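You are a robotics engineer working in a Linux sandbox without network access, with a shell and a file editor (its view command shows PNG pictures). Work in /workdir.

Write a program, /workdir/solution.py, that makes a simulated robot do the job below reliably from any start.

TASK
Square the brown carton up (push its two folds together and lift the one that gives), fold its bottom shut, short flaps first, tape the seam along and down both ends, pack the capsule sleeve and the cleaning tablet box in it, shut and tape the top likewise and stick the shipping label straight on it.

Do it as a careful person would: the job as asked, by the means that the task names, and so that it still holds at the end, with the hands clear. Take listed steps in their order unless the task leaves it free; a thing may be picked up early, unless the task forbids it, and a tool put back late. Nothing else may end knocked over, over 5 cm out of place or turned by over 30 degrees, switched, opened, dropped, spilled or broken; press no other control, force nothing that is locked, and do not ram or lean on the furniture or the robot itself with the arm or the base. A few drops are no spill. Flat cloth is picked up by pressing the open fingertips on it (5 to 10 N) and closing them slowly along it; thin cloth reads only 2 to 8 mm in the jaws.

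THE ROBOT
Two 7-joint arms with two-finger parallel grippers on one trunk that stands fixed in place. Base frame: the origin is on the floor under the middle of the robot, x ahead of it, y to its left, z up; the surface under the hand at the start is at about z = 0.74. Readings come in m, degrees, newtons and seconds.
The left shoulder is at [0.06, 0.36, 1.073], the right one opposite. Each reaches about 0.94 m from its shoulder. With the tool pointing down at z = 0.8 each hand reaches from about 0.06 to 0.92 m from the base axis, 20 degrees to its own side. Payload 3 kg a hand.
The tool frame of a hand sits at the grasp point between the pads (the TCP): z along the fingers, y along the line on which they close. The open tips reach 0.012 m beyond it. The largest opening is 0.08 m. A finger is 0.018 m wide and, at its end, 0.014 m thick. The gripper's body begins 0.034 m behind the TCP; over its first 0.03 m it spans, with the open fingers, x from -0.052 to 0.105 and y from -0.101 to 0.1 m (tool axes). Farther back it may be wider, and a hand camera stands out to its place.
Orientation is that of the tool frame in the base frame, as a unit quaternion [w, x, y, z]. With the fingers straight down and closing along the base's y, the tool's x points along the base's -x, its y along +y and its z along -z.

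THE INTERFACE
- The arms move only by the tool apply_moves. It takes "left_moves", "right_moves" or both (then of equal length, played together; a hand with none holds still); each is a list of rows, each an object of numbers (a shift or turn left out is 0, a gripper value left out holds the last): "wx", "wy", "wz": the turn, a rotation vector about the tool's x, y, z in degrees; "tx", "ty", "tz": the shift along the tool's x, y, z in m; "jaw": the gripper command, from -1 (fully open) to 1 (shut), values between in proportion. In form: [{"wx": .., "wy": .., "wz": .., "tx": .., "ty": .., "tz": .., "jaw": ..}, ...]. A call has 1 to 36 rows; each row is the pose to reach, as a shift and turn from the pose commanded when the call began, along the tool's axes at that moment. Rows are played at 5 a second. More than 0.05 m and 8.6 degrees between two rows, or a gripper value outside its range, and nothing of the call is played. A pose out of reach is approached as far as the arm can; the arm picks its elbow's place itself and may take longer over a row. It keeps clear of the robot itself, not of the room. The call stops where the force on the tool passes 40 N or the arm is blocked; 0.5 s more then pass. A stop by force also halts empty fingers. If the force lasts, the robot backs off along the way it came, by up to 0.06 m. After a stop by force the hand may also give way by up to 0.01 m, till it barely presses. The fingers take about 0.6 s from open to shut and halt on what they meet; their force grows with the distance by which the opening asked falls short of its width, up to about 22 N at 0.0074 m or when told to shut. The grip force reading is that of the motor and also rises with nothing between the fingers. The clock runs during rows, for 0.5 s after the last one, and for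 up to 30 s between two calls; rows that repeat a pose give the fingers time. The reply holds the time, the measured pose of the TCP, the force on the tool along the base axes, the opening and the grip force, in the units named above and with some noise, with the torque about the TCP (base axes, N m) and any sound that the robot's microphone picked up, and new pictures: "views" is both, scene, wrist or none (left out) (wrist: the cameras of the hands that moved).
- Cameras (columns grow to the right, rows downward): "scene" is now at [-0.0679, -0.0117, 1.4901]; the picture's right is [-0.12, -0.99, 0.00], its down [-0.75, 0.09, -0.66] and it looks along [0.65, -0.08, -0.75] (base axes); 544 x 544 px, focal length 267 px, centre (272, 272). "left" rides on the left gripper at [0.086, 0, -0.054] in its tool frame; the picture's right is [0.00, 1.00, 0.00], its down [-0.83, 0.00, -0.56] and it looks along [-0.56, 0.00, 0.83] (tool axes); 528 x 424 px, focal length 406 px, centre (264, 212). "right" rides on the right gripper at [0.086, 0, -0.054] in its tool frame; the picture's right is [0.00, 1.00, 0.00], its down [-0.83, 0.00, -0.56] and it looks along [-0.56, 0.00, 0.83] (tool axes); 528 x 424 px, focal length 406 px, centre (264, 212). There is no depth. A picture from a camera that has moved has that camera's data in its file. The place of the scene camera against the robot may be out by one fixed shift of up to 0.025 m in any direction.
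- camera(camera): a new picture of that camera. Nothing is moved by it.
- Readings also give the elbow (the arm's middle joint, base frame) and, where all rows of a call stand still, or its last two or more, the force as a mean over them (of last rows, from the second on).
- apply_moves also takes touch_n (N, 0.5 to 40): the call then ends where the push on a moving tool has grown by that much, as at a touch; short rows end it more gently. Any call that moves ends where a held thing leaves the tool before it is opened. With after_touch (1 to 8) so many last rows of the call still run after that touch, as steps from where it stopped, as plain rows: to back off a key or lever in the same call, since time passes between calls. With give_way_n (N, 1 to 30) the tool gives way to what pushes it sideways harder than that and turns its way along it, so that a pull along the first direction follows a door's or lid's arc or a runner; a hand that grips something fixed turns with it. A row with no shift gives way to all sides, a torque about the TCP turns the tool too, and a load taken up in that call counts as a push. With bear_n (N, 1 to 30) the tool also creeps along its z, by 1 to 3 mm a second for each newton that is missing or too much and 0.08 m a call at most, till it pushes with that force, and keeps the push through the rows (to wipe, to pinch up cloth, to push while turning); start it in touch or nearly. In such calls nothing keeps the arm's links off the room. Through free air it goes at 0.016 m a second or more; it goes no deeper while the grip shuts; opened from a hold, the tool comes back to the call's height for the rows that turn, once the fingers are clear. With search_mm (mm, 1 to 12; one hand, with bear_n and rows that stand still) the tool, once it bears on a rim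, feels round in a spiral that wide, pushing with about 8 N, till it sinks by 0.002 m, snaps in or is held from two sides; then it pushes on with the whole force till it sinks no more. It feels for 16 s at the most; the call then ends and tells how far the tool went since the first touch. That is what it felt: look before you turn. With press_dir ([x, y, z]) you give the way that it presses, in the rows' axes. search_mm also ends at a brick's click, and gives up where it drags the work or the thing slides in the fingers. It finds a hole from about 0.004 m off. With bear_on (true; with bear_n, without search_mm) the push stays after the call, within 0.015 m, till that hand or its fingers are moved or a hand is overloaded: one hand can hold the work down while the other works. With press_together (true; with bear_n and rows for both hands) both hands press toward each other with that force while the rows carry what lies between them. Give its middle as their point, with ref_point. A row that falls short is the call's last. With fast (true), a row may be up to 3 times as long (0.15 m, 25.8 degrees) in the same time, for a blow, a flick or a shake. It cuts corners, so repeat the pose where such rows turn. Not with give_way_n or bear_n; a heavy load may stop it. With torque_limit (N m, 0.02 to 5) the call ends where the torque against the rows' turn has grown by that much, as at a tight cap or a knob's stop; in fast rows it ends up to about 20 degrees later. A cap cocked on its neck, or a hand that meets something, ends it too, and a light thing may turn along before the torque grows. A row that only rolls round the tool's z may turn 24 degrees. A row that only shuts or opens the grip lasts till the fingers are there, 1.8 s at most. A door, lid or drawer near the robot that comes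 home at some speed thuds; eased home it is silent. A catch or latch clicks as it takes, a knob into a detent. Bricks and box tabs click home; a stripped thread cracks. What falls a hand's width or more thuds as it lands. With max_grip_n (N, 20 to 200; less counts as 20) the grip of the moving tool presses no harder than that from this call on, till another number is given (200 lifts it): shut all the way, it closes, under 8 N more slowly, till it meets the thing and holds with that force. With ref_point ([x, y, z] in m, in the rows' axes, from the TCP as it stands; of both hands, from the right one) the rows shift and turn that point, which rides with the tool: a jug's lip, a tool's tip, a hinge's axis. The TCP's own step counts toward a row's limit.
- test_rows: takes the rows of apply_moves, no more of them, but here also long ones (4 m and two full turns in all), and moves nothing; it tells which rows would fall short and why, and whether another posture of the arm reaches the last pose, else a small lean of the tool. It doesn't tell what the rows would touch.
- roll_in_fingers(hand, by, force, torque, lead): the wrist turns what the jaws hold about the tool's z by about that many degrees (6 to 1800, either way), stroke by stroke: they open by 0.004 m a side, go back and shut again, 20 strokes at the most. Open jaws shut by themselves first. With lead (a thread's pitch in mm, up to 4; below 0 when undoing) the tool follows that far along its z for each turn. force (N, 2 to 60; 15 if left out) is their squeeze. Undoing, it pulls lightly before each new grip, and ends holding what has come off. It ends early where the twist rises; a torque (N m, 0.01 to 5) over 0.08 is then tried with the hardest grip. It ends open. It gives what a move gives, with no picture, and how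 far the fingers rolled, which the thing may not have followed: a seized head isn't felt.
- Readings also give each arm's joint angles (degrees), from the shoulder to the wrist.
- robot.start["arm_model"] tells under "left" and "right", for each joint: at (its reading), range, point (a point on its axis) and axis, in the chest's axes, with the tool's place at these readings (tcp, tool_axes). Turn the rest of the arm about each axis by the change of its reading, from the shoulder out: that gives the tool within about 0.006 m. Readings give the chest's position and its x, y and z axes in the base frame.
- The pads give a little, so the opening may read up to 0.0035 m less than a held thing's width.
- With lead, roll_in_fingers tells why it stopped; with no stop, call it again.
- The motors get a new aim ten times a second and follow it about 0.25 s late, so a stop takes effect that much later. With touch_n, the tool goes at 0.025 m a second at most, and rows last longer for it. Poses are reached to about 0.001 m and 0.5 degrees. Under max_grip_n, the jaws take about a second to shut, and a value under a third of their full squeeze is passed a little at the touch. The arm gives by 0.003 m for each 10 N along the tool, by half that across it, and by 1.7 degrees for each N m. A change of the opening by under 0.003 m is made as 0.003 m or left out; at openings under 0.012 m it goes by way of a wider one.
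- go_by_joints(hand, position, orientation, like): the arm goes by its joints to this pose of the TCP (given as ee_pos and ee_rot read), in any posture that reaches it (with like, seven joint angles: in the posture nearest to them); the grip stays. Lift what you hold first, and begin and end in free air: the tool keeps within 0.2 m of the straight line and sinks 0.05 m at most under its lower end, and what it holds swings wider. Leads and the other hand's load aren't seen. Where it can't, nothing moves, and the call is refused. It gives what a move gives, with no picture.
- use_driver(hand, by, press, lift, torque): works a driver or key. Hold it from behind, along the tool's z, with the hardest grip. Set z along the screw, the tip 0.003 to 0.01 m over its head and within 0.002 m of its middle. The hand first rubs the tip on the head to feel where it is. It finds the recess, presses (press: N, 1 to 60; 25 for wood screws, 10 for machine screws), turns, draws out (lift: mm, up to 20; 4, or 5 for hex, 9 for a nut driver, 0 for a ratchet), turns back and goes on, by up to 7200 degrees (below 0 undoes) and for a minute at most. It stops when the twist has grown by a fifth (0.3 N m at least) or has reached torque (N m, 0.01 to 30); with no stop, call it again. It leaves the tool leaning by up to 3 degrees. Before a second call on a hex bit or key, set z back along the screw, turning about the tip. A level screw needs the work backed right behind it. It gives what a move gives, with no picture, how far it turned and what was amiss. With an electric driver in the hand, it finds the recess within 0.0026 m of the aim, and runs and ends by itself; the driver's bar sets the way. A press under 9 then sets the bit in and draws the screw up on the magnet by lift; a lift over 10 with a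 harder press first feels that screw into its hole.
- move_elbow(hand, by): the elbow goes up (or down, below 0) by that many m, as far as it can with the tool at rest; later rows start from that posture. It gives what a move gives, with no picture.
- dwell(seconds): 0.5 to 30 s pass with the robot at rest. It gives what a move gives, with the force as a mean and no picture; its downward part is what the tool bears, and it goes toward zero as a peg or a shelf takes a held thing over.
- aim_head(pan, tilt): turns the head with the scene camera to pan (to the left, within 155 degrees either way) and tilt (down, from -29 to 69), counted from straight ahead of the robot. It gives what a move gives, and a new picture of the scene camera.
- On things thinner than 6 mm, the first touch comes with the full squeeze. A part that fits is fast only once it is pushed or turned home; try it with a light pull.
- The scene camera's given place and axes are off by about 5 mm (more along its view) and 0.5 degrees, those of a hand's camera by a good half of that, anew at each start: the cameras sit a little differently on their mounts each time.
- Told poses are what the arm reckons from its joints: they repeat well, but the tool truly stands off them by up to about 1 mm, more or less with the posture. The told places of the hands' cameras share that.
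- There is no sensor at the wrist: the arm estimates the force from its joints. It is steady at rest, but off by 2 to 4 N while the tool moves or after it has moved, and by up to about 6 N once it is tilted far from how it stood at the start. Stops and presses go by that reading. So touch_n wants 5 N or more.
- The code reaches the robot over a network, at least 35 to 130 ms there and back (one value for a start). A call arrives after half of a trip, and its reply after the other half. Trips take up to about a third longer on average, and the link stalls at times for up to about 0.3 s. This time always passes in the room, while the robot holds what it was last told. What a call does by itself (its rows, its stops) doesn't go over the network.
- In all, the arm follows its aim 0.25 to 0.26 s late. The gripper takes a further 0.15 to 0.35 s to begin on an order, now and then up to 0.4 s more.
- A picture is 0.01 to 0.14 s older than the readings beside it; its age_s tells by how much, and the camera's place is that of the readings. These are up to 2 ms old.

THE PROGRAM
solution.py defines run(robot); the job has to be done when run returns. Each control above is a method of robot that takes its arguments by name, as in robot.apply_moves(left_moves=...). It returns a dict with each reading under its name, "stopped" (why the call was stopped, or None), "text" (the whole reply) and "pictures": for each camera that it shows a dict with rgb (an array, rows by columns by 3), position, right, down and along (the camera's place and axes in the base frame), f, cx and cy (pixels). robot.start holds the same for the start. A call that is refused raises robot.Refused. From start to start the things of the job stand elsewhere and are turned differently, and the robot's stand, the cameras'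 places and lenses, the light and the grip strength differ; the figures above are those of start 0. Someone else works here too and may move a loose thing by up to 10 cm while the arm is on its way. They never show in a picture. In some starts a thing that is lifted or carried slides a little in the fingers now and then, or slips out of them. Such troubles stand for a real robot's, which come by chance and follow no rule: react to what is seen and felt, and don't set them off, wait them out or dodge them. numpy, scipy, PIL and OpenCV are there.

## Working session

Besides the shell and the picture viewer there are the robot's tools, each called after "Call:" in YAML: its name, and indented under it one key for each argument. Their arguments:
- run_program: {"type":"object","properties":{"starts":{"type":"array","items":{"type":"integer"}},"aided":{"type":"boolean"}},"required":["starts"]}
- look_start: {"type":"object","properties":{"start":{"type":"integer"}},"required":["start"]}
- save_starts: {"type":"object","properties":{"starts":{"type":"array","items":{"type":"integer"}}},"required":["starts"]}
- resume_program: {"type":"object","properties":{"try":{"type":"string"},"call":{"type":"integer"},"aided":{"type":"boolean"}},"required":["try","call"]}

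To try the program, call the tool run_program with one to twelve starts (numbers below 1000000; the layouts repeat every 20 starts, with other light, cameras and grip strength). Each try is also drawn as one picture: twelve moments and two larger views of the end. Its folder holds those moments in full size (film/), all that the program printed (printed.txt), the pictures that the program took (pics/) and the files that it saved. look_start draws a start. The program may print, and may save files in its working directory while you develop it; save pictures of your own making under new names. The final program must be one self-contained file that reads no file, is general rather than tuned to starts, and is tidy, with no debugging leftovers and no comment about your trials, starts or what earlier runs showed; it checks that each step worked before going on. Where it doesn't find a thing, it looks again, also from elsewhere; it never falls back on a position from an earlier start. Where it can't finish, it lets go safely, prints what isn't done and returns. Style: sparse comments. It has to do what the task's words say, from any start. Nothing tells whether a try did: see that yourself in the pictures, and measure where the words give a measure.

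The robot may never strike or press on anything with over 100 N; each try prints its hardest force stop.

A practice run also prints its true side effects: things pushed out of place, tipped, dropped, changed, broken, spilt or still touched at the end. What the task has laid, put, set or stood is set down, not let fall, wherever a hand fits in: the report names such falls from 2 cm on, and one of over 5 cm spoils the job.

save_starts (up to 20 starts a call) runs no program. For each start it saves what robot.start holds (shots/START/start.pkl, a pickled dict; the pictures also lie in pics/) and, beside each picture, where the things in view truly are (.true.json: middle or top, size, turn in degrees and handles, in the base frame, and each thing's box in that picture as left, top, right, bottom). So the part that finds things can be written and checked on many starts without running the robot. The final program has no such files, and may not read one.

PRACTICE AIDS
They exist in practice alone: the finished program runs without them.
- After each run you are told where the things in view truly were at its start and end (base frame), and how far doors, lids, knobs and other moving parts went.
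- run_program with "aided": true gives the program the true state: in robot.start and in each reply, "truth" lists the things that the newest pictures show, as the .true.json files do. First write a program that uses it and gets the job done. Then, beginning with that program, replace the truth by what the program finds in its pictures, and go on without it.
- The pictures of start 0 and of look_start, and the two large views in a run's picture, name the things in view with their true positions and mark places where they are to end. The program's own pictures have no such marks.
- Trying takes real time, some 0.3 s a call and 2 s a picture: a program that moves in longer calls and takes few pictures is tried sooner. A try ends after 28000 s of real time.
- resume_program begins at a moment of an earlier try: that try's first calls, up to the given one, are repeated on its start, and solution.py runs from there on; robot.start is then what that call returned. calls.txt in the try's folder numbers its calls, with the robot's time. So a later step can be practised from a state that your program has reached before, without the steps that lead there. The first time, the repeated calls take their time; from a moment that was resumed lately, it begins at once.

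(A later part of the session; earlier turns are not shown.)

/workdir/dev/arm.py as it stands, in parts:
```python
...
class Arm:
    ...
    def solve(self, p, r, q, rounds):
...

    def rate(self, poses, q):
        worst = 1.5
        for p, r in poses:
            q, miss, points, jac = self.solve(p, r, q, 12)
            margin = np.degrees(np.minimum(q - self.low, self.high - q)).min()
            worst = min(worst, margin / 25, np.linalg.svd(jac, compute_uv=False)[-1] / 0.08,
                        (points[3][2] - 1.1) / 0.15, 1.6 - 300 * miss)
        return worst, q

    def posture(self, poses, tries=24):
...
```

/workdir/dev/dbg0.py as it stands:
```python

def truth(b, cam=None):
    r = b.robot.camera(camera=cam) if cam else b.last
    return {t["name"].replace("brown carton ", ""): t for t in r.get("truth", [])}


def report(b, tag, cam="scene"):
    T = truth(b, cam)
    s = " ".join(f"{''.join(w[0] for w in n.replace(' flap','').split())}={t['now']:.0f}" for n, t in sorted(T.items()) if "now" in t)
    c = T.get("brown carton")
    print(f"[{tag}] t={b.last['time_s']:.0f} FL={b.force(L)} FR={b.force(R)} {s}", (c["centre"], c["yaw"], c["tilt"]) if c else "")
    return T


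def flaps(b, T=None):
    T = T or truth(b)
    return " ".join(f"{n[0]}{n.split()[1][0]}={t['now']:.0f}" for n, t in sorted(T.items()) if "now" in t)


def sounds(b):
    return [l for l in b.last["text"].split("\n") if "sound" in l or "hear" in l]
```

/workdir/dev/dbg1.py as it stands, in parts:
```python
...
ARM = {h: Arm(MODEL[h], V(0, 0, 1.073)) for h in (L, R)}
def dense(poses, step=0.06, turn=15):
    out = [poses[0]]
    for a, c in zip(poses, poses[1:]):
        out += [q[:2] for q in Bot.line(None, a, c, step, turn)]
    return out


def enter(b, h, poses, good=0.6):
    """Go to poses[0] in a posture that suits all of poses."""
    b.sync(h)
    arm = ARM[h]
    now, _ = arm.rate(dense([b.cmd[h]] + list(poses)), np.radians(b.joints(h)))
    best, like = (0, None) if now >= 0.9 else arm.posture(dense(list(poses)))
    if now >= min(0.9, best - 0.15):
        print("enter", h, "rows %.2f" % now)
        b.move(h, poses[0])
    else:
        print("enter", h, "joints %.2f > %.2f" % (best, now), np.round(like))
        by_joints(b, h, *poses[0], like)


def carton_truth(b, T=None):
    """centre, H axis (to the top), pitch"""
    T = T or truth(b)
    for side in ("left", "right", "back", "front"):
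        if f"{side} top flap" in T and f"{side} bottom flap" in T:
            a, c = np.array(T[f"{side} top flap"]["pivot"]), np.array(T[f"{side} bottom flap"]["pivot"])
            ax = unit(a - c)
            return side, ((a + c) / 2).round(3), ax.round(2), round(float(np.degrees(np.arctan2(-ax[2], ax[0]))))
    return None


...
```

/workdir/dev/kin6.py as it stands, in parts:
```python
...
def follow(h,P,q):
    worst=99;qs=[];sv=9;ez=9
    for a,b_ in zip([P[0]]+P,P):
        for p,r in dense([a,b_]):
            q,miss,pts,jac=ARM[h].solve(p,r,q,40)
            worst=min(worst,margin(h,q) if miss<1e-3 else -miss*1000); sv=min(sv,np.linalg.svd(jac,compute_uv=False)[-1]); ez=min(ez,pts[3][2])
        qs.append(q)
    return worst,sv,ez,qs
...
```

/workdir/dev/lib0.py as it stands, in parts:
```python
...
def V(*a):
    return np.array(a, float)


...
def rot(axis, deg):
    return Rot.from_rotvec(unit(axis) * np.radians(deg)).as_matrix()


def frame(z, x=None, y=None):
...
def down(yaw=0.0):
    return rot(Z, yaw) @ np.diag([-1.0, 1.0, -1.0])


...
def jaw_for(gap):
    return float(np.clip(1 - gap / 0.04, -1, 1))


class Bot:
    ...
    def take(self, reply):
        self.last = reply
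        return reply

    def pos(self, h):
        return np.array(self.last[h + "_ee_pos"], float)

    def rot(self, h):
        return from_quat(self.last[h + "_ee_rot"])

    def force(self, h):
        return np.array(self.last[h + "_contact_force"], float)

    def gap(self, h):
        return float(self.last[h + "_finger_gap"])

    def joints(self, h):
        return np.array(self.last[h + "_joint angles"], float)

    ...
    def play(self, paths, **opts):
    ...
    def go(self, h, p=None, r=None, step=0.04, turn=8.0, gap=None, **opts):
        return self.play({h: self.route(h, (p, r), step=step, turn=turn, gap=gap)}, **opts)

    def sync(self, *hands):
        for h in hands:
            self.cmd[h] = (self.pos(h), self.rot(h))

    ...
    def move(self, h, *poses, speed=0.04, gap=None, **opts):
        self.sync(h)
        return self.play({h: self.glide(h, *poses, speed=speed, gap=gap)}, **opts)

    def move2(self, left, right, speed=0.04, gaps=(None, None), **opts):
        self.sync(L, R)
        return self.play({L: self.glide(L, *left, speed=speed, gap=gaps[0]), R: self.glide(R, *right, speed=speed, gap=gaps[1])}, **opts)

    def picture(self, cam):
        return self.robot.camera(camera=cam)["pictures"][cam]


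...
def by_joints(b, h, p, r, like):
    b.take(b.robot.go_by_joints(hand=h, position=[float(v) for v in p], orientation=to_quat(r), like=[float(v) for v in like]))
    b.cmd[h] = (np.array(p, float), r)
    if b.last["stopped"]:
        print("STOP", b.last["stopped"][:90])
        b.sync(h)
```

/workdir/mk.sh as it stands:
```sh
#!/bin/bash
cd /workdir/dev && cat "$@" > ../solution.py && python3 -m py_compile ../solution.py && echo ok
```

```bash
cd /workdir; for r in 025 041; do echo == $r; awk '/^def run/,0' runs/${r}_start14/solution.py; tail -22 runs/${r}_start14/printed.txt | cut -c1-260; done; awk '/^def run/,0' runs/044_start14/solution.py | head -30
```

```text
== 025
def run(robot):
    b = Bot(robot)
    b.move2([(b.pos(L) + V(0, 0.04, 0.1), None)], [(b.pos(R) + V(0, -0.04, 0.13), None)])
    report(b, "")
    flip(b, V(0.447, -0.1005, 0.8135), V(0.46, -0.08, 0.74 + 0.122), V(-0.015, 0, 0.02), -30, 60)
    for n, t in sorted(truth(b).items()):
        if "flap" in n or "wall" in n or "carton" in n:
            print(n, t.get("pivot", t.get("centre")), t.get("now"))
[] t=101 FL=[-2.3  3.  -3.1] FR=[-0.8 -0.5  0.4] bb=0 bt=0 bw=88 lb=-0 lt=-0 lw=92 rb=0 rt=0 rw=92 ([0.447, -0.102, 0.742], -90.0, 0)
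enter left joints 0.85 > -0.12 [ 24. -10.   3. 153.  97.  48.  15.]
enter right rows 0.64
pre [-2.5  4.3  1.6] [ 0.  -0.7  2.8] [ 24.   19.4   5.7 143.7 114.8  50.6 -12.2] [ 11.5  15.2 -13.8 152.1  86.9  64.3 -14.3]
squeezed [-3.   8.9  1.6] [-1.1 -6.   1. ]
turned [-1.3  6.5 -0.1] [ 0.8 -5.4  1.6] [ 14.2  29.9   0.6 120.4  74.9  92.9  92.3] [  9.5  29.1 -14.  122.4  62.1 105.8  85.8] ('left', array([0.46 , 0.022, 0.894]), array([ 0.01,  0.  , -1.  ]), 89)
down [0.3 9.5 2.6] [ 1.2 -4.7  2.8] ('left', array([0.459, 0.022, 0.861]), array([ 0.,  0., -1.]), 90)
[flipped] t=126 FL=[-1.9  2.   0.6] FR=[ 0.2 -1.9  1.9] bb=0 bw=90 fb=0 lb=-0 lt=-0 lw=90 rb=0 rt=0 rw=90 ([0.387, -0.081, 0.861], -90.0, 90)
('left', array([0.458, 0.022, 0.861]), array([ 0.,  0., -1.]), 90)
back bottom flap [0.531, -0.079, 0.912] 0.0
back wall [0.53, -0.179, 0.861] 89.9
brown carton [0.387, -0.081, 0.861] None
front bottom flap [0.387, -0.081, 0.912] 0.1
left bottom flap [0.458, 0.022, 0.908] -0.0
left top flap [0.458, 0.022, 0.815] -0.0
left wall [0.528, 0.021, 0.861] 90.1
right bottom flap [0.46, -0.182, 0.908] 0.0
right top flap [0.46, -0.182, 0.815] 0.0
right wall [0.39, -0.181, 0.861] 90.1
== 041
def run(robot):
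    b = Bot(robot)
    c = V(0.46, -0.04, 0.861)
    G = 0.06
    def long(h, a, off=0):
        s = SIDE[h]
        return flap_pose(c + V(0, s * 0.072, 0.051), -s * Y, a, rot(X, -s * 30) @ down(-90 * s), 0.042, off, G)
    def st(tag):
        print(tag, b.force(L).round(), b.force(R).round(), flaps(b))
    both(b, long, [90, 92, 94, 95])
    st("shut")
    b.take(robot.dwell(seconds=25))
    both(b, long, np.arange(92, 35, -5))
    st("free")
    b.move2([(b.pos(L) + V(0, 0.05, 0.1), None)], [(b.pos(R) + V(0, -0.1, 0.1), None)])
    pick_gun(b, V(0.42, -0.459, 0.769), 10)
    b.move(R, (b.pos(R) + V(0.05, 0, 0.15), None))
    def hold(up):
        return touch(c + V(-0.07, 0, 0.0528 + up), rot(Y, -10) @ down(0), -Z, 0.036)
    enter(b, L, [hold(0.1), hold(0)])
    b.move(L, hold(0.05), gap=0.036)
    f = b.force(L)
    for up in (0.03, 0.01, 0.003, 0, -0.002):
        b.go(L, *hold(up), step=0.004)
        print(up, (b.force(L) - f).round(), flaps(b))
    t = -X
    A = c - 0.1145 * t + 0.0528 * Z
    b.move(R, gun_hand(A - 0.03 * t + 0.05 * Z - 0.15 * Y, t, -85), gun_hand(A - 0.03 * t + 0.05 * Z, t, -85), gun_hand(A - 0.01 * t - 0.055 * Z, t, -85))
    print(gun_truth(b, report(b, "ready")), b.joints(R))
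shut [-2.  8. 14.] [ 2. -6. 16.] bb=90 fb=90 lb=90 lt=-0 lw=89 rb=90 rt=0 rw=89
free [-2.  3.  0.] [-0. -2.  3.] bb=53 fb=53 lb=88 lt=-0 lw=89 rb=88 rt=0 rw=89
enter right joints 0.60 > 0.38 [ 52. -50. -74. 155. -65.  44.  19.]
at [ 0.  -0.3  2.7] [  90.4  -47.9 -124.7  145.  -108.2   24.1   48.6]
grip 0.022 27.4 [ 0.3 -0.2  2.7] sag -0.3 yaw -0.1 handle [-50.   1.  -0.]
lifted 0.022 [-1.3  0.3 -2.1] [-0.23, 0.15, -0.27] sag -0.3 yaw 0.2 handle [-51.   1.  -0.]
enter left rows 1.27
0.03 [-2. -1.  3.] bb=64 fb=56 lb=88 lt=-0 lw=89 rb=88 rt=0 rw=89
0.01 [-2. -1.  7.] bb=80 fb=75 lb=89 lt=-0 lw=89 rb=89 rt=0 rw=89
0.003 [-0. -1.  8.] bb=85 fb=83 lb=89 lt=-0 lw=89 rb=89 rt=0 rw=89
0 [-3. -1. 10.] bb=88 fb=87 lb=90 lt=-0 lw=89 rb=90 rt=0 rw=89
-0.002 [-3. -2. 10.] bb=90 fb=90 lb=90 lt=-0 lw=89 rb=90 rt=0 rw=89
[ready] t=340 FL=[-2.6 -0.8  9.2] FR=[-0.6 -1.9 -1.7] bb=90 fb=90 lb=90 lt=-0 lw=89 rb=90 rt=0 rw=89 ([0.454, -0.103, 0.861], 0.0, 90)
sag 0.0 yaw 0.2 handle [-50.  -0.  -0.] [ 134.1  -47.7 -105.5  115.    44.6   36.1   71.5]
def run(robot):
    b = Bot(robot)
    b.move(R, (b.pos(R) + V(0, 0, 0.1), None), (b.pos(R) + V(0.2, -0.25, 0.1), None), speed=0.03)
    print(gun_truth(b, report(b, "")))
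    b.move(L, (b.pos(L) + V(0, 0.03, 0.12), None))
    enter(b, L, [view_pose(V(0.24, 0.03, 1.0), V(0.37, -0.03, 0.89), (0, 0, 1))])
    b.picture(L)
    b.move(L, (b.pos(L) + V(0.1, 0, 0.12), None))
    enter(b, L, [view_pose(V(0.67, 0.1, 1.03), V(0.55, -0.03, 0.89), (0, 0, -1))])
    b.picture(L)
    print(list(truth(b)))
```

```bash
cd /workdir/dev; python3 - <<'EOF'
s=open('arm.py').read()
i=s.index("    def rate(")
s=s[:i]+'''    def follow(self, poses, q):
        """The least distance from a joint limit along the poses, in degrees, and the last posture."""
        least = 180.0
        for p, r in poses:
            q, miss, _, _ = self.solve(p, r, q, 15)
            least = min(least, np.degrees(np.minimum(q - self.low, self.high - q)).min() - 1000 * miss)
        return least, q

    def natural(self, p, r):
        """The posture with the elbow up and the wrist not turned over."""
        rated = []
        for twist in (0, 70, -70):
            for roll in (-150, -45, 60):
                q = np.radians([20, 10, 0, 130, twist, 60, roll])
                for _ in range(3):
                    q[2] = 0
                    q, miss, _, _ = self.solve(p, r, q, 20)
                cost = 1000 * miss + abs(q[2]) + abs(q[0]) / 2 + max(0, abs(q[4]) - 1.8) + max(0, -q[5]) / 2
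                rated.append((cost - min(np.minimum(q - self.low, self.high - q).min(), 0.4), list(q)))
        return np.array(min(rated)[1])
'''
open('arm.py','w').write(s)
s=open('dbg1.py').read()
i=s.index("def enter(");j=s.index("def carton_truth")
s=s[:i]+'''def enter(b, h, poses, gap=None):
    """Go to poses[0] in a posture that suits all of poses."""
    b.sync(h)
    arm = ARM[h]
    like = arm.natural(*poses[0])
    way, q = arm.follow(dense([b.cmd[h], poses[0]]), np.radians(b.joints(h)))
    now, best = (arm.follow(dense(list(poses)), v)[0] for v in (q, like))
    if way > 2 and now > min(15, best - 3) and abs(q - like).max() < 0.7:
        print("enter", h, "rows %.0f %.0f" % (way, now))
        b.move(h, poses[0], gap=gap)
    else:
        print("enter", h, "joints %.0f > %.0f %.0f" % (best, now, way), np.degrees(like).round())
        by_joints(b, h, *poses[0], np.degrees(like))


def locate(b):
    T = truth(b, "scene")
    for a, c, turn in (("left", "right", 0), ("back", "front", 90)):
        for end in ("bottom", "top"):
            if f"{a} {end} flap" in T and f"{c} {end} flap" in T:
                p, q = (np.array(T[f"{n} {end} flap"]["pivot"]) for n in (a, c))
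                yaw = np.degrees(np.arctan2(*(p - q)[1::-1])) - 90 + turn
                yaw = (yaw + 90) % 180 - 90
                print("locate", (p + q) / 2, "%.1f" % yaw, flaps(b))
                return (p + q)[:2] / 2, yaw
    raise SystemExit("not seen")


'''+s[j:]
open('dbg1.py','w').write(s)
EOF
cat > ops.py <<'EOF'

TABLE = 0.74
SIDE = {L: 1, R: -1}
HALF = V(0.0735, 0.1035, 0.0528)
UPSIDE_DOWN, LYING, UPRIGHT = TABLE + 0.121, TABLE + 0.0735, TABLE + 0.053
GRIP = V(0.05, 0, 0)
ROLLER = V(0.235, -0.033, 0)
HOLD = rot(Y, -17.5) @ down(0)
HOME = {L: (V(0.40, 0.27, 1.10), down(0)), R: (V(0.42, -0.40, 1.10), down(0))}


def ramp(x, a, b):
    return float(np.clip((x - a) / (b - a), 0, 1))


def ease(k):
    return k * k * (3 - 2 * k)


def steps(a, b, size):
    return np.linspace(a, b, int(np.ceil(abs(b - a) / size)) + 1)[1:]


def touch(at, r, toward, gap=0.0, finger=0):
    """Pose whose leading fingertip corner, edge or face, seen along `toward`, lies at `at`."""
    corners = np.array([r @ V(x, side * (gap / 2 + y), 0.012) for x in (-0.009, 0.009) for y in (0, 0.014)
                        for side in (-1, 1) if side * finger >= 0])
    depth = corners @ toward
    weight = np.exp((depth - depth.max()) / 0.0007)
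    lead = weight @ corners / weight.sum()
    return at - lead - toward * (depth.max() - lead @ toward), r


def both(b, f, ks, **opts):
    return b.play({h: [(*f(h, k), None) for k in ks] for h in (L, R)}, **opts)


def shifted(pose, by):
    return pose[0] + by, pose[1]


def flap_pose(hinge, inward, theta, r, d=0.04, off=0.0, gap=0.0, finger=0):
    a = np.radians(theta)
    n = np.sin(a) * Z - np.cos(a) * inward
    return touch(hinge + d * (np.cos(a) * Z + np.sin(a) * inward) + (0.00175 + off) * n, r, -n, gap, finger)


def clamp_pose(h, at, turn, half):
    s = SIDE[h]
    r = turn @ rot(X, s * 28) @ frame(-s * Y, x=Z) @ rot(X, -10 * s)
    return touch(at + turn @ (s * half * Y), r, turn @ (-s * Y))


def flip(b, c0, yaw0, c1, yaw1, off, rho=-30, squeeze=0.002):
    def pose(h, k, lift=0, half=HALF[1] - squeeze, up=0):
        yaw = rot(Z, yaw0 + (yaw1 - yaw0) * k)
        c = c0 + (c1 - c0) * k
        c = c + Z * lift * (TABLE + 0.16 - c[2])
        return clamp_pose(h, c + yaw @ rot(Y, 90 * k) @ off + up * Z, yaw @ rot(Y, rho + 90 * k), half)
    for h in (L, R):
        enter(b, h, [pose(h, 0, half=0.15, up=0.14), pose(h, 0, half=0.12), pose(h, 0, 1), pose(h, 0.5, 1), pose(h, 1, 1), pose(h, 1)], gap=0)
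    b.move2([pose(L, 0, half=0.122)], [pose(R, 0, half=0.122)], gaps=(0, 0))
    f = {h: b.force(h) for h in (L, R)}
    def st(tag):
        print(tag, (b.force(L) - f[L]).round(), (b.force(R) - f[R]).round(), carton_truth(b))
    both(b, lambda h, x: pose(h, 0, half=x), [0.116, 0.111, 0.107, 0.105, 0.1035, 0.1035 - squeeze, 0.1035 - squeeze])
    st("squeezed")
    both(b, lambda h, k: pose(h, 0, ease(k)), steps(0, 1, 1 / 6))
    both(b, lambda h, k: pose(h, ease(k), 1), steps(0, 1, 1 / 24))
    st("turned")
    both(b, lambda h, k: pose(h, 1, 1 - ease(k)), steps(0, 1, 1 / 8))
    st("down")
    both(b, lambda h, x: pose(h, 1, half=x), [0.104, 0.107, 0.115, 0.125])
    both(b, lambda h, u: pose(h, 1, half=0.125 + u / 3, up=u), [0.03, 0.06, 0.09, 0.12])


def short_flaps(b, c, yaw, limit):
    K = rot(Z, yaw)
    def pose(h, a, off=0):
        s = SIDE[h]
        r = K @ rot(X, -s * np.interp(a, (0, 90, 135), (35, 25, 20))) @ down(0)
        return flap_pose(c + K @ V(-0.008, s * 0.102, 0.0465), K @ (-s * Y), a, r, 0.038, off, 0.08, -s)
    for h in (L, R):
        enter(b, h, [shifted(pose(h, 0, 0.03), 0.08 * Z), pose(h, 0), pose(h, 90), pose(h, 135)], gap=0.08)
    b.move2([pose(L, 0, 0.015)], [pose(R, 0, 0.015)], gaps=(0.08, 0.08))
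    both(b, lambda h, o: pose(h, 0, o), [0.01, 0.005, 0.002, 0])
    f = {h: b.force(h) for h in (L, R)}
    both(b, pose, steps(0, limit, 5))
    print("short", (b.force(L) - f[L]).round(), (b.force(R) - f[R]).round(), flaps(b))
    b.take(b.robot.dwell(seconds=25))
    both(b, pose, steps(limit, 65, 5))
    b.move2(*([shifted(b.cmd[h], K @ V(0, SIDE[h] * 0.05, 0.13))] for h in (L, R)))


def long_flaps(b, c, yaw, start=0):
    K = rot(Z, yaw)
    def pose(h, a, off=0):
        s = -SIDE[h]
        r = K @ rot(Y, s * 30) @ down(90 + 90 * s)
        return flap_pose(c + K @ V(s * 0.072, 0, 0.051), K @ (-s * X), a, r, np.interp(a, (40, 70), (0.058, 0.042)), off, 0.06)
    for h in (R, L):
        enter(b, h, [shifted(pose(h, start, 0.03), 0.08 * Z), pose(h, start), pose(h, 90)], gap=0.06)
    b.move2([pose(L, start, 0.015)], [pose(R, start, 0.015)], gaps=(0.06, 0.06))
    both(b, lambda h, o: pose(h, start, o), [0.01, 0.005, 0.002, 0])
    f = {h: b.force(h) for h in (L, R)}
    for a0, a1 in ((start, 25), (25, 35), (35, 60), (60, 92)):
        both(b, pose, steps(a0, a1, 4))
        print("long", a1, (b.force(L) - f[L]).round(), (b.force(R) - f[R]).round(), flaps(b))
    b.take(b.robot.dwell(seconds=15))
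    both(b, pose, steps(92, 40, 5))
    b.move2(*([shifted(b.cmd[h], K @ V(-SIDE[h] * 0.03, 0, 0.1))] for h in (L, R)))


def gun_hand(at, t, phi):
    a = np.radians(phi)
    x, y = np.cos(a) * t + np.sin(a) * Z, np.sin(a) * t - np.cos(a) * Z
    g = np.column_stack([x, y, np.cross(x, y)])
    return at + g @ (GRIP - ROLLER), g @ HOLD


def gun_truth(b, T=None):
    t = (T or truth(b)).get("red tape gun")
    if not t:
        return None
    g = b.rot(R) @ HOLD.T
    h, c = (g.T @ (np.array(v) - b.pos(R)) for v in (t["handles"][0], t["centre"]))
    d = c - h
    return "sag %.1f yaw %.1f handle %s" % (np.degrees(np.arctan2(-d[2], d[0])), np.degrees(np.arctan2(d[1], d[0])) - 10.3, (h * 1000).round())


def pick_gun(b, at, yaw):
    p, r = at + rot(Z, yaw) @ GRIP, rot(Z, yaw) @ HOLD
    enter(b, R, [(p + V(0.05, 0, 0.2), r), (p + 0.05 * Z, r), (p, r)], gap=0.05)
    b.move(R, (p + 0.05 * Z, r), gap=0.05)
    b.move(R, (p, r), speed=0.02)
    b.play({R: [(p, r, 1.0)] * 6})
    print("grip", b.gap(R), b.joints(R), gun_truth(b))
    b.move(R, (p + 0.03 * Z, r), (p + V(0.05, 0, 0.24), r))


def put_gun(b, at, yaw):
    p, r = at + rot(Z, yaw) @ GRIP, rot(Z, yaw) @ HOLD
    b.move(R, (p + V(0.05, 0, 0.24), r), (p + 0.03 * Z, r))
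    b.move(R, (p, r), speed=0.01)
    b.play({R: [(p, r, jaw_for(0.05))] * 5})
    b.move(R, (p + 0.05 * Z, r), (p + V(0.05, 0, 0.24), r))


def hold_pose(top, K, along, up=0):
    return touch(top + K @ V(0, along, up), K @ rot(Z, -40) @ rot(Y, -30) @ down(0), -Z, 0.06)
EOF
cat > e1.py <<'EOF'

def run(robot):
    b = Bot(robot)
    b.move2([(b.pos(L) + V(0, 0.04, 0.1), None)], [(b.pos(R) + V(0, -0.04, 0.13), None)])
    report(b, "")
    flip(b, V(0.447, -0.1005, LYING), 0, V(0.43, -0.09, UPSIDE_DOWN), -12, V(-0.015, 0, 0.02))
    xy, yaw = locate(b)
    short_flaps(b, V(*xy, UPSIDE_DOWN), yaw, 152)
    xy, yaw = locate(b)
    b.move(L, HOME[L])
    long_flaps(b, V(*xy, UPSIDE_DOWN), yaw)
    b.move(L, (V(0.3, 0.15, 1.1), None), HOME[L])
    pick_gun(b, V(0.42, -0.459, 0.769), 10)
    locate(b)
EOF
cat > ../b.sh <<'EOF'
#!/bin/bash
/workdir/mk.sh lib0.py arm.py dbg0.py dbg1.py ops.py ${1:-e1.py}
EOF
chmod +x ../b.sh; ../b.sh
```

```text
ok
```

Call:
resume_program:
  try: "015_start14"
  call: 31
  aided: true

```text
start 14: the program ran to its end; ended at 234 s after 40 calls; force stops 1, the hardest at 49 N; side effects: tape gun is still touched; picture: runs/045_start14/film.png
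truly, at the start (base frame, m): capsule sleeve middle [0.65, -0.02, 0.76], turned -87.0 degrees; brown carton inside top [0.4, -0.05, 0.813], turned -90.0 degrees; cleaning tablet box middle [0.61, -0.207, 0.757], turned 77.0 degrees; shipping label middle [0.595, 0.21, 0.815], turned -90.0 degrees; long dark post middle [0.615, 0.405, 0.832], turned -90.0 degrees; label feeder middle [0.621, 0.21, 0.777], turned -90.0 degrees; long dark post middle [0.615, 0.455, 0.832], turned -90.0 degrees; short pale post middle [0.615, 0.505, 0.818], turned -90.0 degrees; brown carton back top flap middle [0.531, -0.19, 0.751], turned to 0.0 degrees (shut 90.0, open 0.0); post rack middle [0.615, 0.48, 0.758], turned -90.0 degrees; brown carton back wall middle [0.445, -0.19, 0.751], turned to 178.0 degrees (shut 90.0, open 0.0); short pale post middle [0.615, 0.555, 0.818], turned -90.0 degrees; red tape gun middle [0.509, -0.426, 0.769], turned 10.0 degrees; brown carton back bottom flap middle [0.359, -0.19, 0.751], turned to 0.0 degrees (shut 90.0, open 0.0); brown carton front top flap middle [0.531, -0.05, 0.742], turned to 0.0 degrees (shut 90.0, open 0.0); brown carton left top flap middle [0.527, -0.02, 0.748], turned to 0.0 degrees (shut 90.0, open 0.0)
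truly, at the end (base frame, m): brown carton middle [0.358, -0.073, 0.861], turned -102.0 degrees; capsule sleeve middle [0.65, -0.02, 0.76], turned -87.0 degrees; brown carton inside top [0.428, -0.088, 0.906], turned -102.0 degrees; cleaning tablet box middle [0.61, -0.207, 0.757], turned 77.0 degrees; shipping label middle [0.595, 0.21, 0.815], turned -90.0 degrees; red tape gun middle [0.558, -0.425, 1.008], turned 10.0 degrees; folded orange t-shirt middle [0.521, -0.635, 0.791], turned -90.0 degrees; folded orange t-shirt middle [0.522, -0.64, 0.771], turned -89.0 degrees; folded orange t-shirt middle [0.52, -0.633, 0.75], turned -91.0 degrees; brown carton right bottom flap middle [0.416, -0.154, 0.906], turned to 92.8 degrees (shut 90.0, open 0.0); brown carton left bottom flap middle [0.441, -0.024, 0.909], turned to 89.0 degrees (shut 90.0, open 0.0); brown carton back bottom flap middle [0.471, -0.1, 0.934], turned to 52.1 degrees (shut 90.0, open 0.0); long dark post middle [0.615, 0.405, 0.832], turned -90.0 degrees; brown carton back wall middle [0.498, -0.105, 0.861], turned to 91.3 degrees (shut 90.0, open 0.0); brown carton front bottom flap middle [0.386, -0.079, 0.934], turned to 52.1 degrees (shut 90.0, open 0.0); long dark post middle [0.615, 0.455, 0.832], turned -90.0 degrees
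truly, parts that move: brown carton back top flap turns from 90 (shut) to 0 (open) degrees: 0 at the start, 0 to 1.3 on the way, 0.6 at the end; brown carton back wall turns from 90 (shut) to 0 (open) degrees: 178 at the start, 45 to 178 on the way, 91.3 at the end; brown carton back bottom flap turns from 90 (shut) to 0 (open) degrees: 0 at the start, 0 to 88.6 on the way, 52.1 at the end; brown carton front top flap turns from 90 (shut) to 0 (open) degrees: 0 at the start, 0 to 1.6 on the way, 1.6 at the end; brown carton left top flap turns from 90 (shut) to 0 (open) degrees: 0 at the start, 0 to 0 on the way, -0 at the end; brown carton left wall turns from 90 (shut) to 0 (open) degrees: 2 at the start, 2 to 135 on the way, 88.7 at the end; brown carton left bottom flap turns from 90 (shut) to 0 (open) degrees: 0 at the start, 0 to 146.9 on the way, 89 at the end; brown carton front bottom flap turns from 90 (shut) to 0 (open) degrees: 0 at the start, 0 to 88.7 on the way, 52.1 at the end
[] t=101 FL=[-1.8  2.7 -3.2] FR=[-0.7 -0.5  0.4] bb=0 bt=0 bw=88 fb=0 ft=0 lb=-0 lt=-0 lw=92 rb=0 ([0.447, -0.102, 0.742], -90.0, 0)
enter left joints 22 > 11 18 [ 26.  -7.   1. 152.  99.  48.  11.]
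enter right rows 16 16
squeezed [-3.  4.  1.] [-0. -4. -0.] ('left', array([0.447, 0.001, 0.814]), array([1., 0., 0.]), 0)
turned [-1.  1.  0.] [-1. -4. -1.] ('left', array([0.45 , 0.009, 0.898]), array([ 0.01,  0.  , -1.  ]), 89)
down [-0.  2.  5.] [-1. -5.  4.] ('left', array([0.451, 0.009, 0.861]), array([ 0.,  0., -1.]), 90)
locate [ 0.4295 -0.0905  0.908 ] -12.2 bb=0 bt=0 bw=90 fb=0 ft=0 lb=-0 lt=-0 lw=90 rb=0
enter left rows 20 32
enter right rows 5 4
short [ 1. -6.  2.] [-2.  3.  3.] bb=0 bt=1 bw=91 fb=0 ft=1 lb=145 lt=-0 lw=89 rb=153
locate [ 0.429  -0.0895  0.908 ] -11.9 bb=0 bt=1 bw=91 fb=0 ft=1 lb=89 lt=-0 lw=89 rb=93
enter right rows 10 51
enter left joints 26 > 28 19 [ 56. -15.   8. 143. -36.  38.  78.]
long 25 [-6.  2.  3.] [ 5. -1.  2.] bb=23 bt=1 bw=91 fb=22 ft=1 lb=89 lt=-0 lw=89 rb=93
long 35 [-6.  1.  5.] [5. 0. 3.] bb=35 bt=1 bw=91 fb=31 ft=0 lb=89 lt=-0 lw=89 rb=93
long 60 [-6.  1.  4.] [ 5. -3.  3.] bb=58 bt=1 bw=91 fb=58 ft=1 lb=89 lt=-0 lw=89 rb=93
long 92 [-3. -0. 10.] [ 2. -3.  6.] bb=88 bt=1 bw=91 fb=88 ft=1 lb=90 lt=-0 lw=89 rb=93
enter right rows 21 18
grip 0.022 [  16.9   24.4  -19.   143.1  107.8   10.9 -115.7] sag -0.4 yaw 0.4 handle [-50.  -0.  -1.]
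locate [ 0.4285 -0.089   0.908 ] -11.6 bb=52 bw=91 fb=52 lb=89 lw=89 rb=93
```

```bash
cd /workdir/dev; tail -3 ../runs/045_start14/calls.txt | cut -c1-150; cat > e1.py <<'EOF'

def run(robot):
    b = Bot(robot)
    xy, yaw = locate(b)
    K = rot(Z, yaw)
    t = -K @ Y
    top = V(*xy, UPSIDE_DOWN + HALF[2])
    A, B = top - HALF[1] * t, top + HALF[1] * t
    def gun(at, phi=-85):
        return gun_hand(at, t, phi)
    print(ARM[R].follow(dense([b.cmd[R], gun(top + 0.1 * Z + K @ V(0.1, 0, 0), -45), gun(A - 0.05 * t + 0.08 * Z + K @ V(0.03, 0, 0), -70), gun(A - 0.04 * t - 0.05 * Z)]), np.radians(b.joints(R))))
    r = K @ rot(Y, 40) @ HOLD
    b.move(R, (top + K @ V(-0.04, -0.15, 0.22), r), (top + K @ V(-0.04, 0.13, 0.22), r), gun(A - 0.045 * t + 0.03 * Z), gun(A - 0.035 * t - 0.05 * Z))
    print("gun ready", b.joints(R), gun_truth(b), b.pos(R) - b.cmd[R][0])
    away = shifted(hold_pose(top, K, -0.06, 0.07), K @ V(-0.1, 0, 0))
    enter(b, L, [shifted(away, K @ V(0, 0.25, 0.03)), away, hold_pose(top, K, -0.06)], gap=0.06)
    b.move(L, away, hold_pose(top, K, -0.06, 0.06), gap=0.06)
    f = b.force(L)
    for up in (0.03, 0.01, 0.003, 0, -0.002):
        b.go(L, *hold_pose(top, K, -0.06, up), step=0.004)
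        print(up, (b.force(L) - f).round(), flaps(b), b.pos(L) - b.cmd[L][0])
    print(b.joints(L), b.joints(R))
    locate(b)
    b.picture(R)
EOF
../b.sh
```

```text
69 231.7 s apply_moves
70 234.2 s apply_moves
71 234.3 s camera
ok
```

Call:
resume_program:
  try: "045_start14"
  call: 71
  aided: true

```text
start 14: the program crashed; ended at 231 s after 1 calls; force stops 1, the hardest at 92 N; side effects: tape gun is still touched; picture: runs/046_start14/film.png
truly, at the start (base frame, m): capsule sleeve middle [0.65, -0.02, 0.76], turned -87.0 degrees; brown carton inside top [0.4, -0.05, 0.813], turned -90.0 degrees; cleaning tablet box middle [0.61, -0.207, 0.757], turned 77.0 degrees; shipping label middle [0.595, 0.21, 0.815], turned -90.0 degrees; long dark post middle [0.615, 0.405, 0.832], turned -90.0 degrees; label feeder middle [0.621, 0.21, 0.777], turned -90.0 degrees; long dark post middle [0.615, 0.455, 0.832], turned -90.0 degrees; short pale post middle [0.615, 0.505, 0.818], turned -90.0 degrees; brown carton back top flap middle [0.531, -0.19, 0.751], turned to 0.0 degrees (shut 90.0, open 0.0); post rack middle [0.615, 0.48, 0.758], turned -90.0 degrees; brown carton back wall middle [0.445, -0.19, 0.751], turned to 178.0 degrees (shut 90.0, open 0.0); short pale post middle [0.615, 0.555, 0.818], turned -90.0 degrees; red tape gun middle [0.509, -0.426, 0.769], turned 10.0 degrees; brown carton back bottom flap middle [0.359, -0.19, 0.751], turned to 0.0 degrees (shut 90.0, open 0.0); brown carton front top flap middle [0.531, -0.05, 0.742], turned to 0.0 degrees (shut 90.0, open 0.0); brown carton left top flap middle [0.527, -0.02, 0.748], turned to 0.0 degrees (shut 90.0, open 0.0)
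truly, at the end (base frame, m): brown carton middle [0.488, -0.011, 0.742], turned -106.0 degrees; capsule sleeve middle [0.654, -0.019, 0.76], turned -90.0 degrees; brown carton inside top [0.446, 0.001, 0.813], turned -106.0 degrees; cleaning tablet box middle [0.614, -0.208, 0.757], turned 79.0 degrees; shipping label middle [0.595, 0.21, 0.815], turned -90.0 degrees; red tape gun middle [0.546, -0.458, 1.008], turned 11.0 degrees; folded orange t-shirt middle [0.521, -0.635, 0.791], turned -90.0 degrees; folded orange t-shirt middle [0.522, -0.64, 0.771], turned -89.0 degrees; folded orange t-shirt middle [0.52, -0.633, 0.75], turned -91.0 degrees; brown carton left bottom flap middle [0.427, 0.073, 0.804], turned to 0.0 degrees (shut 90.0, open 0.0); long dark post middle [0.615, 0.405, 0.832], turned -90.0 degrees; brown carton left wall middle [0.506, 0.051, 0.804], turned to 57.6 degrees (shut 90.0, open 0.0); long dark post middle [0.615, 0.455, 0.832], turned -90.0 degrees; label feeder middle [0.621, 0.21, 0.777], turned -90.0 degrees; brown carton back bottom flap middle [0.385, -0.059, 0.864], turned to 0.1 degrees (shut 90.0, open 0.0); brown carton back top flap middle [0.551, -0.107, 0.864], turned to 0.0 degrees (shut 90.0, open 0.0)
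truly, parts that move: brown carton back top flap turns from 90 (shut) to 0 (open) degrees: 0 at the start, 0 to 0 on the way, 0 at the end; brown carton back wall turns from 90 (shut) to 0 (open) degrees: 178 at the start, 88.4 to 178 on the way, 122.4 at the end; brown carton back bottom flap turns from 90 (shut) to 0 (open) degrees: 0 at the start, 0 to 0.1 on the way, 0.1 at the end; brown carton front top flap turns from 90 (shut) to 0 (open) degrees: 0 at the start, 0 to 0 on the way, 0 at the end; brown carton left top flap turns from 90 (shut) to 0 (open) degrees: 0 at the start, 0 to 0 on the way, 0 at the end; brown carton right wall turns from 90 (shut) to 0 (open) degrees: 91.6 at the start, 32.8 to 91.6 on the way, 57.6 at the end; brown carton right bottom flap turns from 90 (shut) to 0 (open) degrees: 0 at the start, 0 to 0 on the way, 0 at the end; brown carton right top flap turns from 90 (shut) to 0 (open) degrees: 0 at the start, 0 to 0.2 on the way, 0.2 at the end
not seen
```

```bash
cd /workdir/runs; paste <(cut -c1-60 015_start14/calls.txt | head -45) <(cut -c1-60 045_start14/calls.txt | head -45) <(cut -c1-60 046_start14/calls.txt | head -45) | column -t -s$'\t' | cut -c1-200
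```

```text
bash: column: command not found
```

View /workdir/runs/046_start14/film.png

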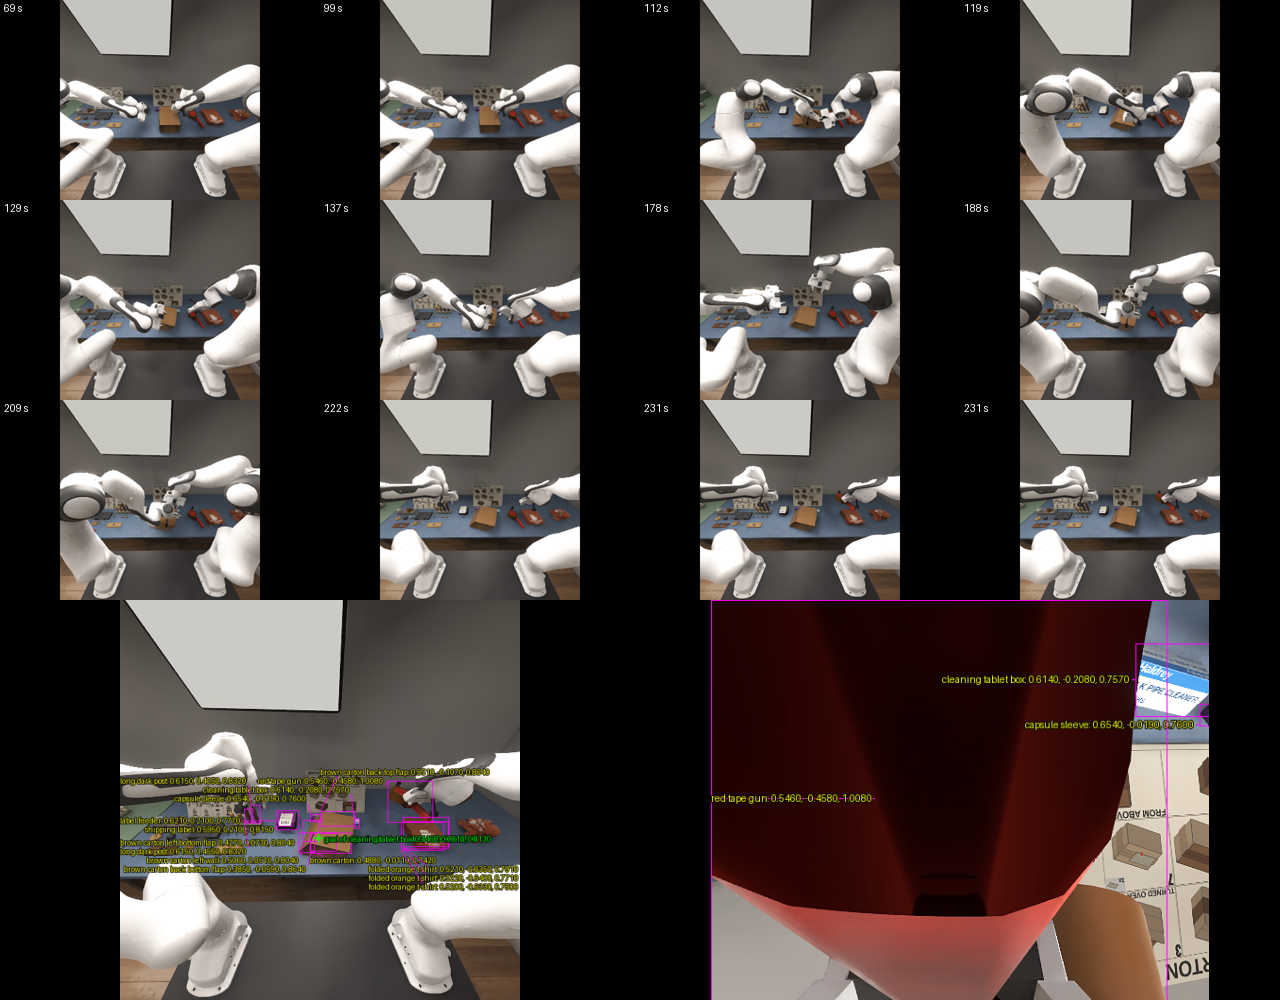

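```bash
cd /workdir/runs; for r in 013 014 015; do echo == $r; awk '/^def run/,0' ${r}_start14/solution.py | md5sum; wc -l ${r}_start14/calls.txt; done; awk '/^def run/,0' 015_start14/solution.py; cat 015_start14/printed.txt | cut -c1-200; cat 014_start14/printed.txt | cut -c1-200; head -32 015_start14/calls.txt | tr '\n' ';' | cut -c1-1500
```

```text
== 013
92f2a05b3110d425ae13d1e831ee7720  -
19 013_start14/calls.txt
== 014
1ae8a10517e1f349013d35d4ba23b95c  -
37 014_start14/calls.txt
== 015
da3989e61ec9a117d214a7a5907b30e7  -
31 015_start14/calls.txt
def run(robot):
    b = Bot(robot)
    def state():
        T = truth(b)
        w = T.get("back wall") or {}
        return f'{180 - w.get("now", 0):.1f} {b.force(R)} {(T.get("front bottom flap") or {}).get("pivot")}'
    p0, r = b.cmd[R]
    def arc(a):
        s, s0 = np.radians(a), np.radians(135)
        return p0 + 0.14 * V(0, np.cos(s0) - np.cos(s), np.sin(s) - np.sin(s0))
    def sweep(a0, a1, dz=0):
        b.play({R: [(arc(a) + dz * Z, r, None) for a in np.linspace(a0, a1, 2 + int(abs(a1 - a0) / 4))[1:]]})
    b.take(robot.dwell(seconds=30))
    sweep(135, 92)
    print(state())
    for k in range(8):
        b.go(R, b.cmd[R][0] + V(0, -0.003, 0.001))
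        print("up", state())
    b.go(R, b.cmd[R][0] + V(0, -0.02, 0.02), step=0.005)
    print("up", state())
    b.take(robot.dwell(seconds=30))
    print("up", state())
92.9 [0.7 0.4 3.1] [0.397, -0.102, 0.742]
up 91.6 [0.6 0.5 1.2] [0.397, -0.102, 0.742]
up 91.6 [ 0.1 -0.4  0.4] [0.397, -0.102, 0.742]
up 91.6 [-0.2  0.   0.7] [0.397, -0.102, 0.742]
up 91.6 [-0.5  0.2  1.5] [0.397, -0.102, 0.742]
up 91.6 [-0.5 -0.4  1.6] [0.397, -0.102, 0.742]
up 91.6 [-1.  -0.5  1.1] [0.397, -0.102, 0.742]
up 91.6 [-0.9 -0.3  0.8] [0.397, -0.102, 0.742]
up 91.6 [-0.3 -0.8  1.5] [0.397, -0.102, 0.742]
up 91.6 [-1.2  0.   1.4] [0.397, -0.102, 0.742]
up 91.6 [-1.1 -0.1  1.5] [0.397, -0.102, 0.742]
100.2 [0.1 0.2 2.6] [0.396, -0.1, 0.742]
peak 135.0 [-2.  -0.7  7.8] [0.397, -0.1, 0.742]
100.3 [0.8 0.7 3.2] [0.396, -0.101, 0.742]
peak 135.0 [ 0.1 -0.7  6.6] [0.397, -0.1, 0.742]
100.5 [1.4 1.4 2.2] [0.396, -0.101, 0.742]
peak 135.0 [ 1.  -1.4  7.5] [0.398, -0.1, 0.742]
100.3 [-1.8 -0.7  2.7] [0.396, -0.101, 0.742]
96 96.5 [ 0.  -0.6  3.2] [0.396, -0.101, 0.742]
92 92.4 [0.  1.2 1.9] [0.397, -0.101, 0.742]
88 88.3 [-0.2  0.7  1.7] [0.397, -0.101, 0.742]
84 85.3 [-0.2 -1.4  2.1] [0.397, -0.1, 0.742]
80 81.3 [-0.1 -1.8  3.5] [0.396, -0.1, 0.742]
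up 81.3 [-0.3 -1.6  2.4] [0.396, -0.1, 0.742]
up 81.3 [ 0.2 -1.4  1.5] [0.396, -0.1, 0.742]
up 81.3 [ 0.5 -1.8  1.1] [0.396, -0.1, 0.742]
up 81.3 [ 0.1 -1.7  0. ] [0.396, -0.1, 0.742]
up 81.3 [ 0.2 -1.2 -0.2] [0.396, -0.1, 0.742]
up 81.3 [0.6 0.5 2.1] [0.396, -0.1, 0.742]
1 3.4 s apply_moves;2 5.2 s apply_moves;3 6.5 s apply_moves;4 7.3 s apply_moves;5 8.1 s apply_moves;6 8.9 s apply_moves;7 9.8 s apply_moves;8 11.1 s apply_moves;9 12.1 s apply_moves;10 13.7 s apply_moves;11 15.3 s apply_moves;12 16.9 s apply_moves;13 17.0 s camera;14 18.7 s apply_moves;15 20.9 s apply_moves;16 22.5 s apply_moves;17 24.3 s apply_moves;18 25.9 s apply_moves;19 26.8 s apply_moves;20 57.4 s dwell;21 60.3 s apply_moves;22 61.1 s apply_moves;23 61.9 s apply_moves;24 62.7 s apply_moves;25 63.5 s apply_moves;26 64.4 s apply_moves;27 65.2 s apply_moves;28 66.0 s apply_moves;29 66.9 s apply_moves;30 68.7 s apply_moves;31 99.3 s dwell;
```

```bash
cd /workdir/runs; awk '/^def run/,0' 013_start14/solution.py > /tmp/a; awk '/^def run/,0' ../dev/sq_test.py | diff - /tmp/a; cat 013_start14/printed.txt | cut -c1-220; awk '/^def run/,0' 014_start14/solution.py | head -24; grep -n "def report\|def state" -A0 013_start14/solution.py
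```

```text
2.1 [0.445, -0.281, 0.749] [ 0.4453 -0.2787  0.7489] [ -0.1 -21.5   2.6] [-1.3 19.5 -0.2] [0.395, -0.041, 0.742] 0.0498
20 20.2 [0.445, -0.278, 0.792] [ 0.4456 -0.2763  0.7915] [ -0.7 -10.    3.4] [-1.8 12.4 -3.3] [0.395, -0.046, 0.742]
45 46.6 [0.444, -0.269, 0.843] [ 0.4447 -0.2683  0.8427] [-0.5 -5.3  1.9] [-1.1  5.6 -1.9] [0.394, -0.07, 0.745]
70 73.9 [0.445, -0.251, 0.875] [ 0.4455 -0.2499  0.8762] [ 0.7 -2.8  4.1] [-2.2  5.3 -3.4] [0.395, -0.104, 0.748]
[pic] t=17 FL=[-2.2  5.3 -3.4] FR=[ 0.7 -2.8  4.1] bb=0 bt=0 bw=106 fb=0 ft=0 lb=0 lt=0 lw=74 rb=-0 ([0.445, -0.104, 0.748], -90.0, 4)
82 86.4 [0.445, -0.228, 0.882] [ 0.4458 -0.2269  0.8846] [-2.2 -4.1 10.4] [-1.6  5.4 -4.7] [0.395, -0.11, 0.748]
92 92.1 [0.445, -0.204, 0.883] [ 0.445  -0.2032  0.884 ] [-0.3 -2.3  9.5] [-0.9  1.4 -0.9] [0.395, -0.109, 0.742]
105 105.7 [0.445, -0.172, 0.878] [ 0.4448 -0.1715  0.8801] [-1.4 -1.5 10.7] [ 0.2  3.6 -2.9] [0.394, -0.109, 0.742]
120 121.3 [0.445, -0.136, 0.863] [ 0.445  -0.1362  0.8673] [0.5 0.9 5.7] [-1.   2.  -1.1] [0.394, -0.109, 0.742]
140 135.0 [0.448, -0.101, 0.842] [ 0.4474 -0.1007  0.8456] [ -1.6 -10.2  30.7] [-2.9  1.4 -1.7] [0.397, -0.1, 0.742]
STOP stopped in row 2 (right hand): the force on the tool passed its limit at 49 N (the reading
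156 135.0 [0.447, -0.1, 0.842] [ 0.448  -0.0994  0.8456] [0.2 0.1 4. ] [-2.7  1.  -1.7] [0.397, -0.099, 0.742]
def run(robot):
    b = Bot(robot)
    def state():
        T = truth(b)
        w = T.get("back wall") or {}
        return f'{180 - w.get("now", 0):.1f} {b.force(R)} {(T.get("front bottom flap") or {}).get("pivot")}'
    p0, r = b.cmd[R]
    def arc(a):
        s, s0 = np.radians(a), np.radians(135)
        return p0 + 0.14 * V(0, np.cos(s0) - np.cos(s), np.sin(s) - np.sin(s0))
    def sweep(a0, a1, dz=0):
        b.play({R: [(arc(a) + dz * Z, r, None) for a in np.linspace(a0, a1, 2 + int(abs(a1 - a0) / 4))[1:]]})
    sweep(135, 100)
    print(state())
    for k in range(3):
        sweep(100, 135, -0.001)
        print("peak", state())
        sweep(135, 100)
        print(state())
    for a in (96, 92, 88, 84, 80):
        sweep(a + 4, a, 0.0005)
        print(a, state())
    for k in range(5):
        b.go(R, b.cmd[R][0] + 0.001 * Z)
163:def report(b, tag, cam="scene"):
--
179:    def state():
```

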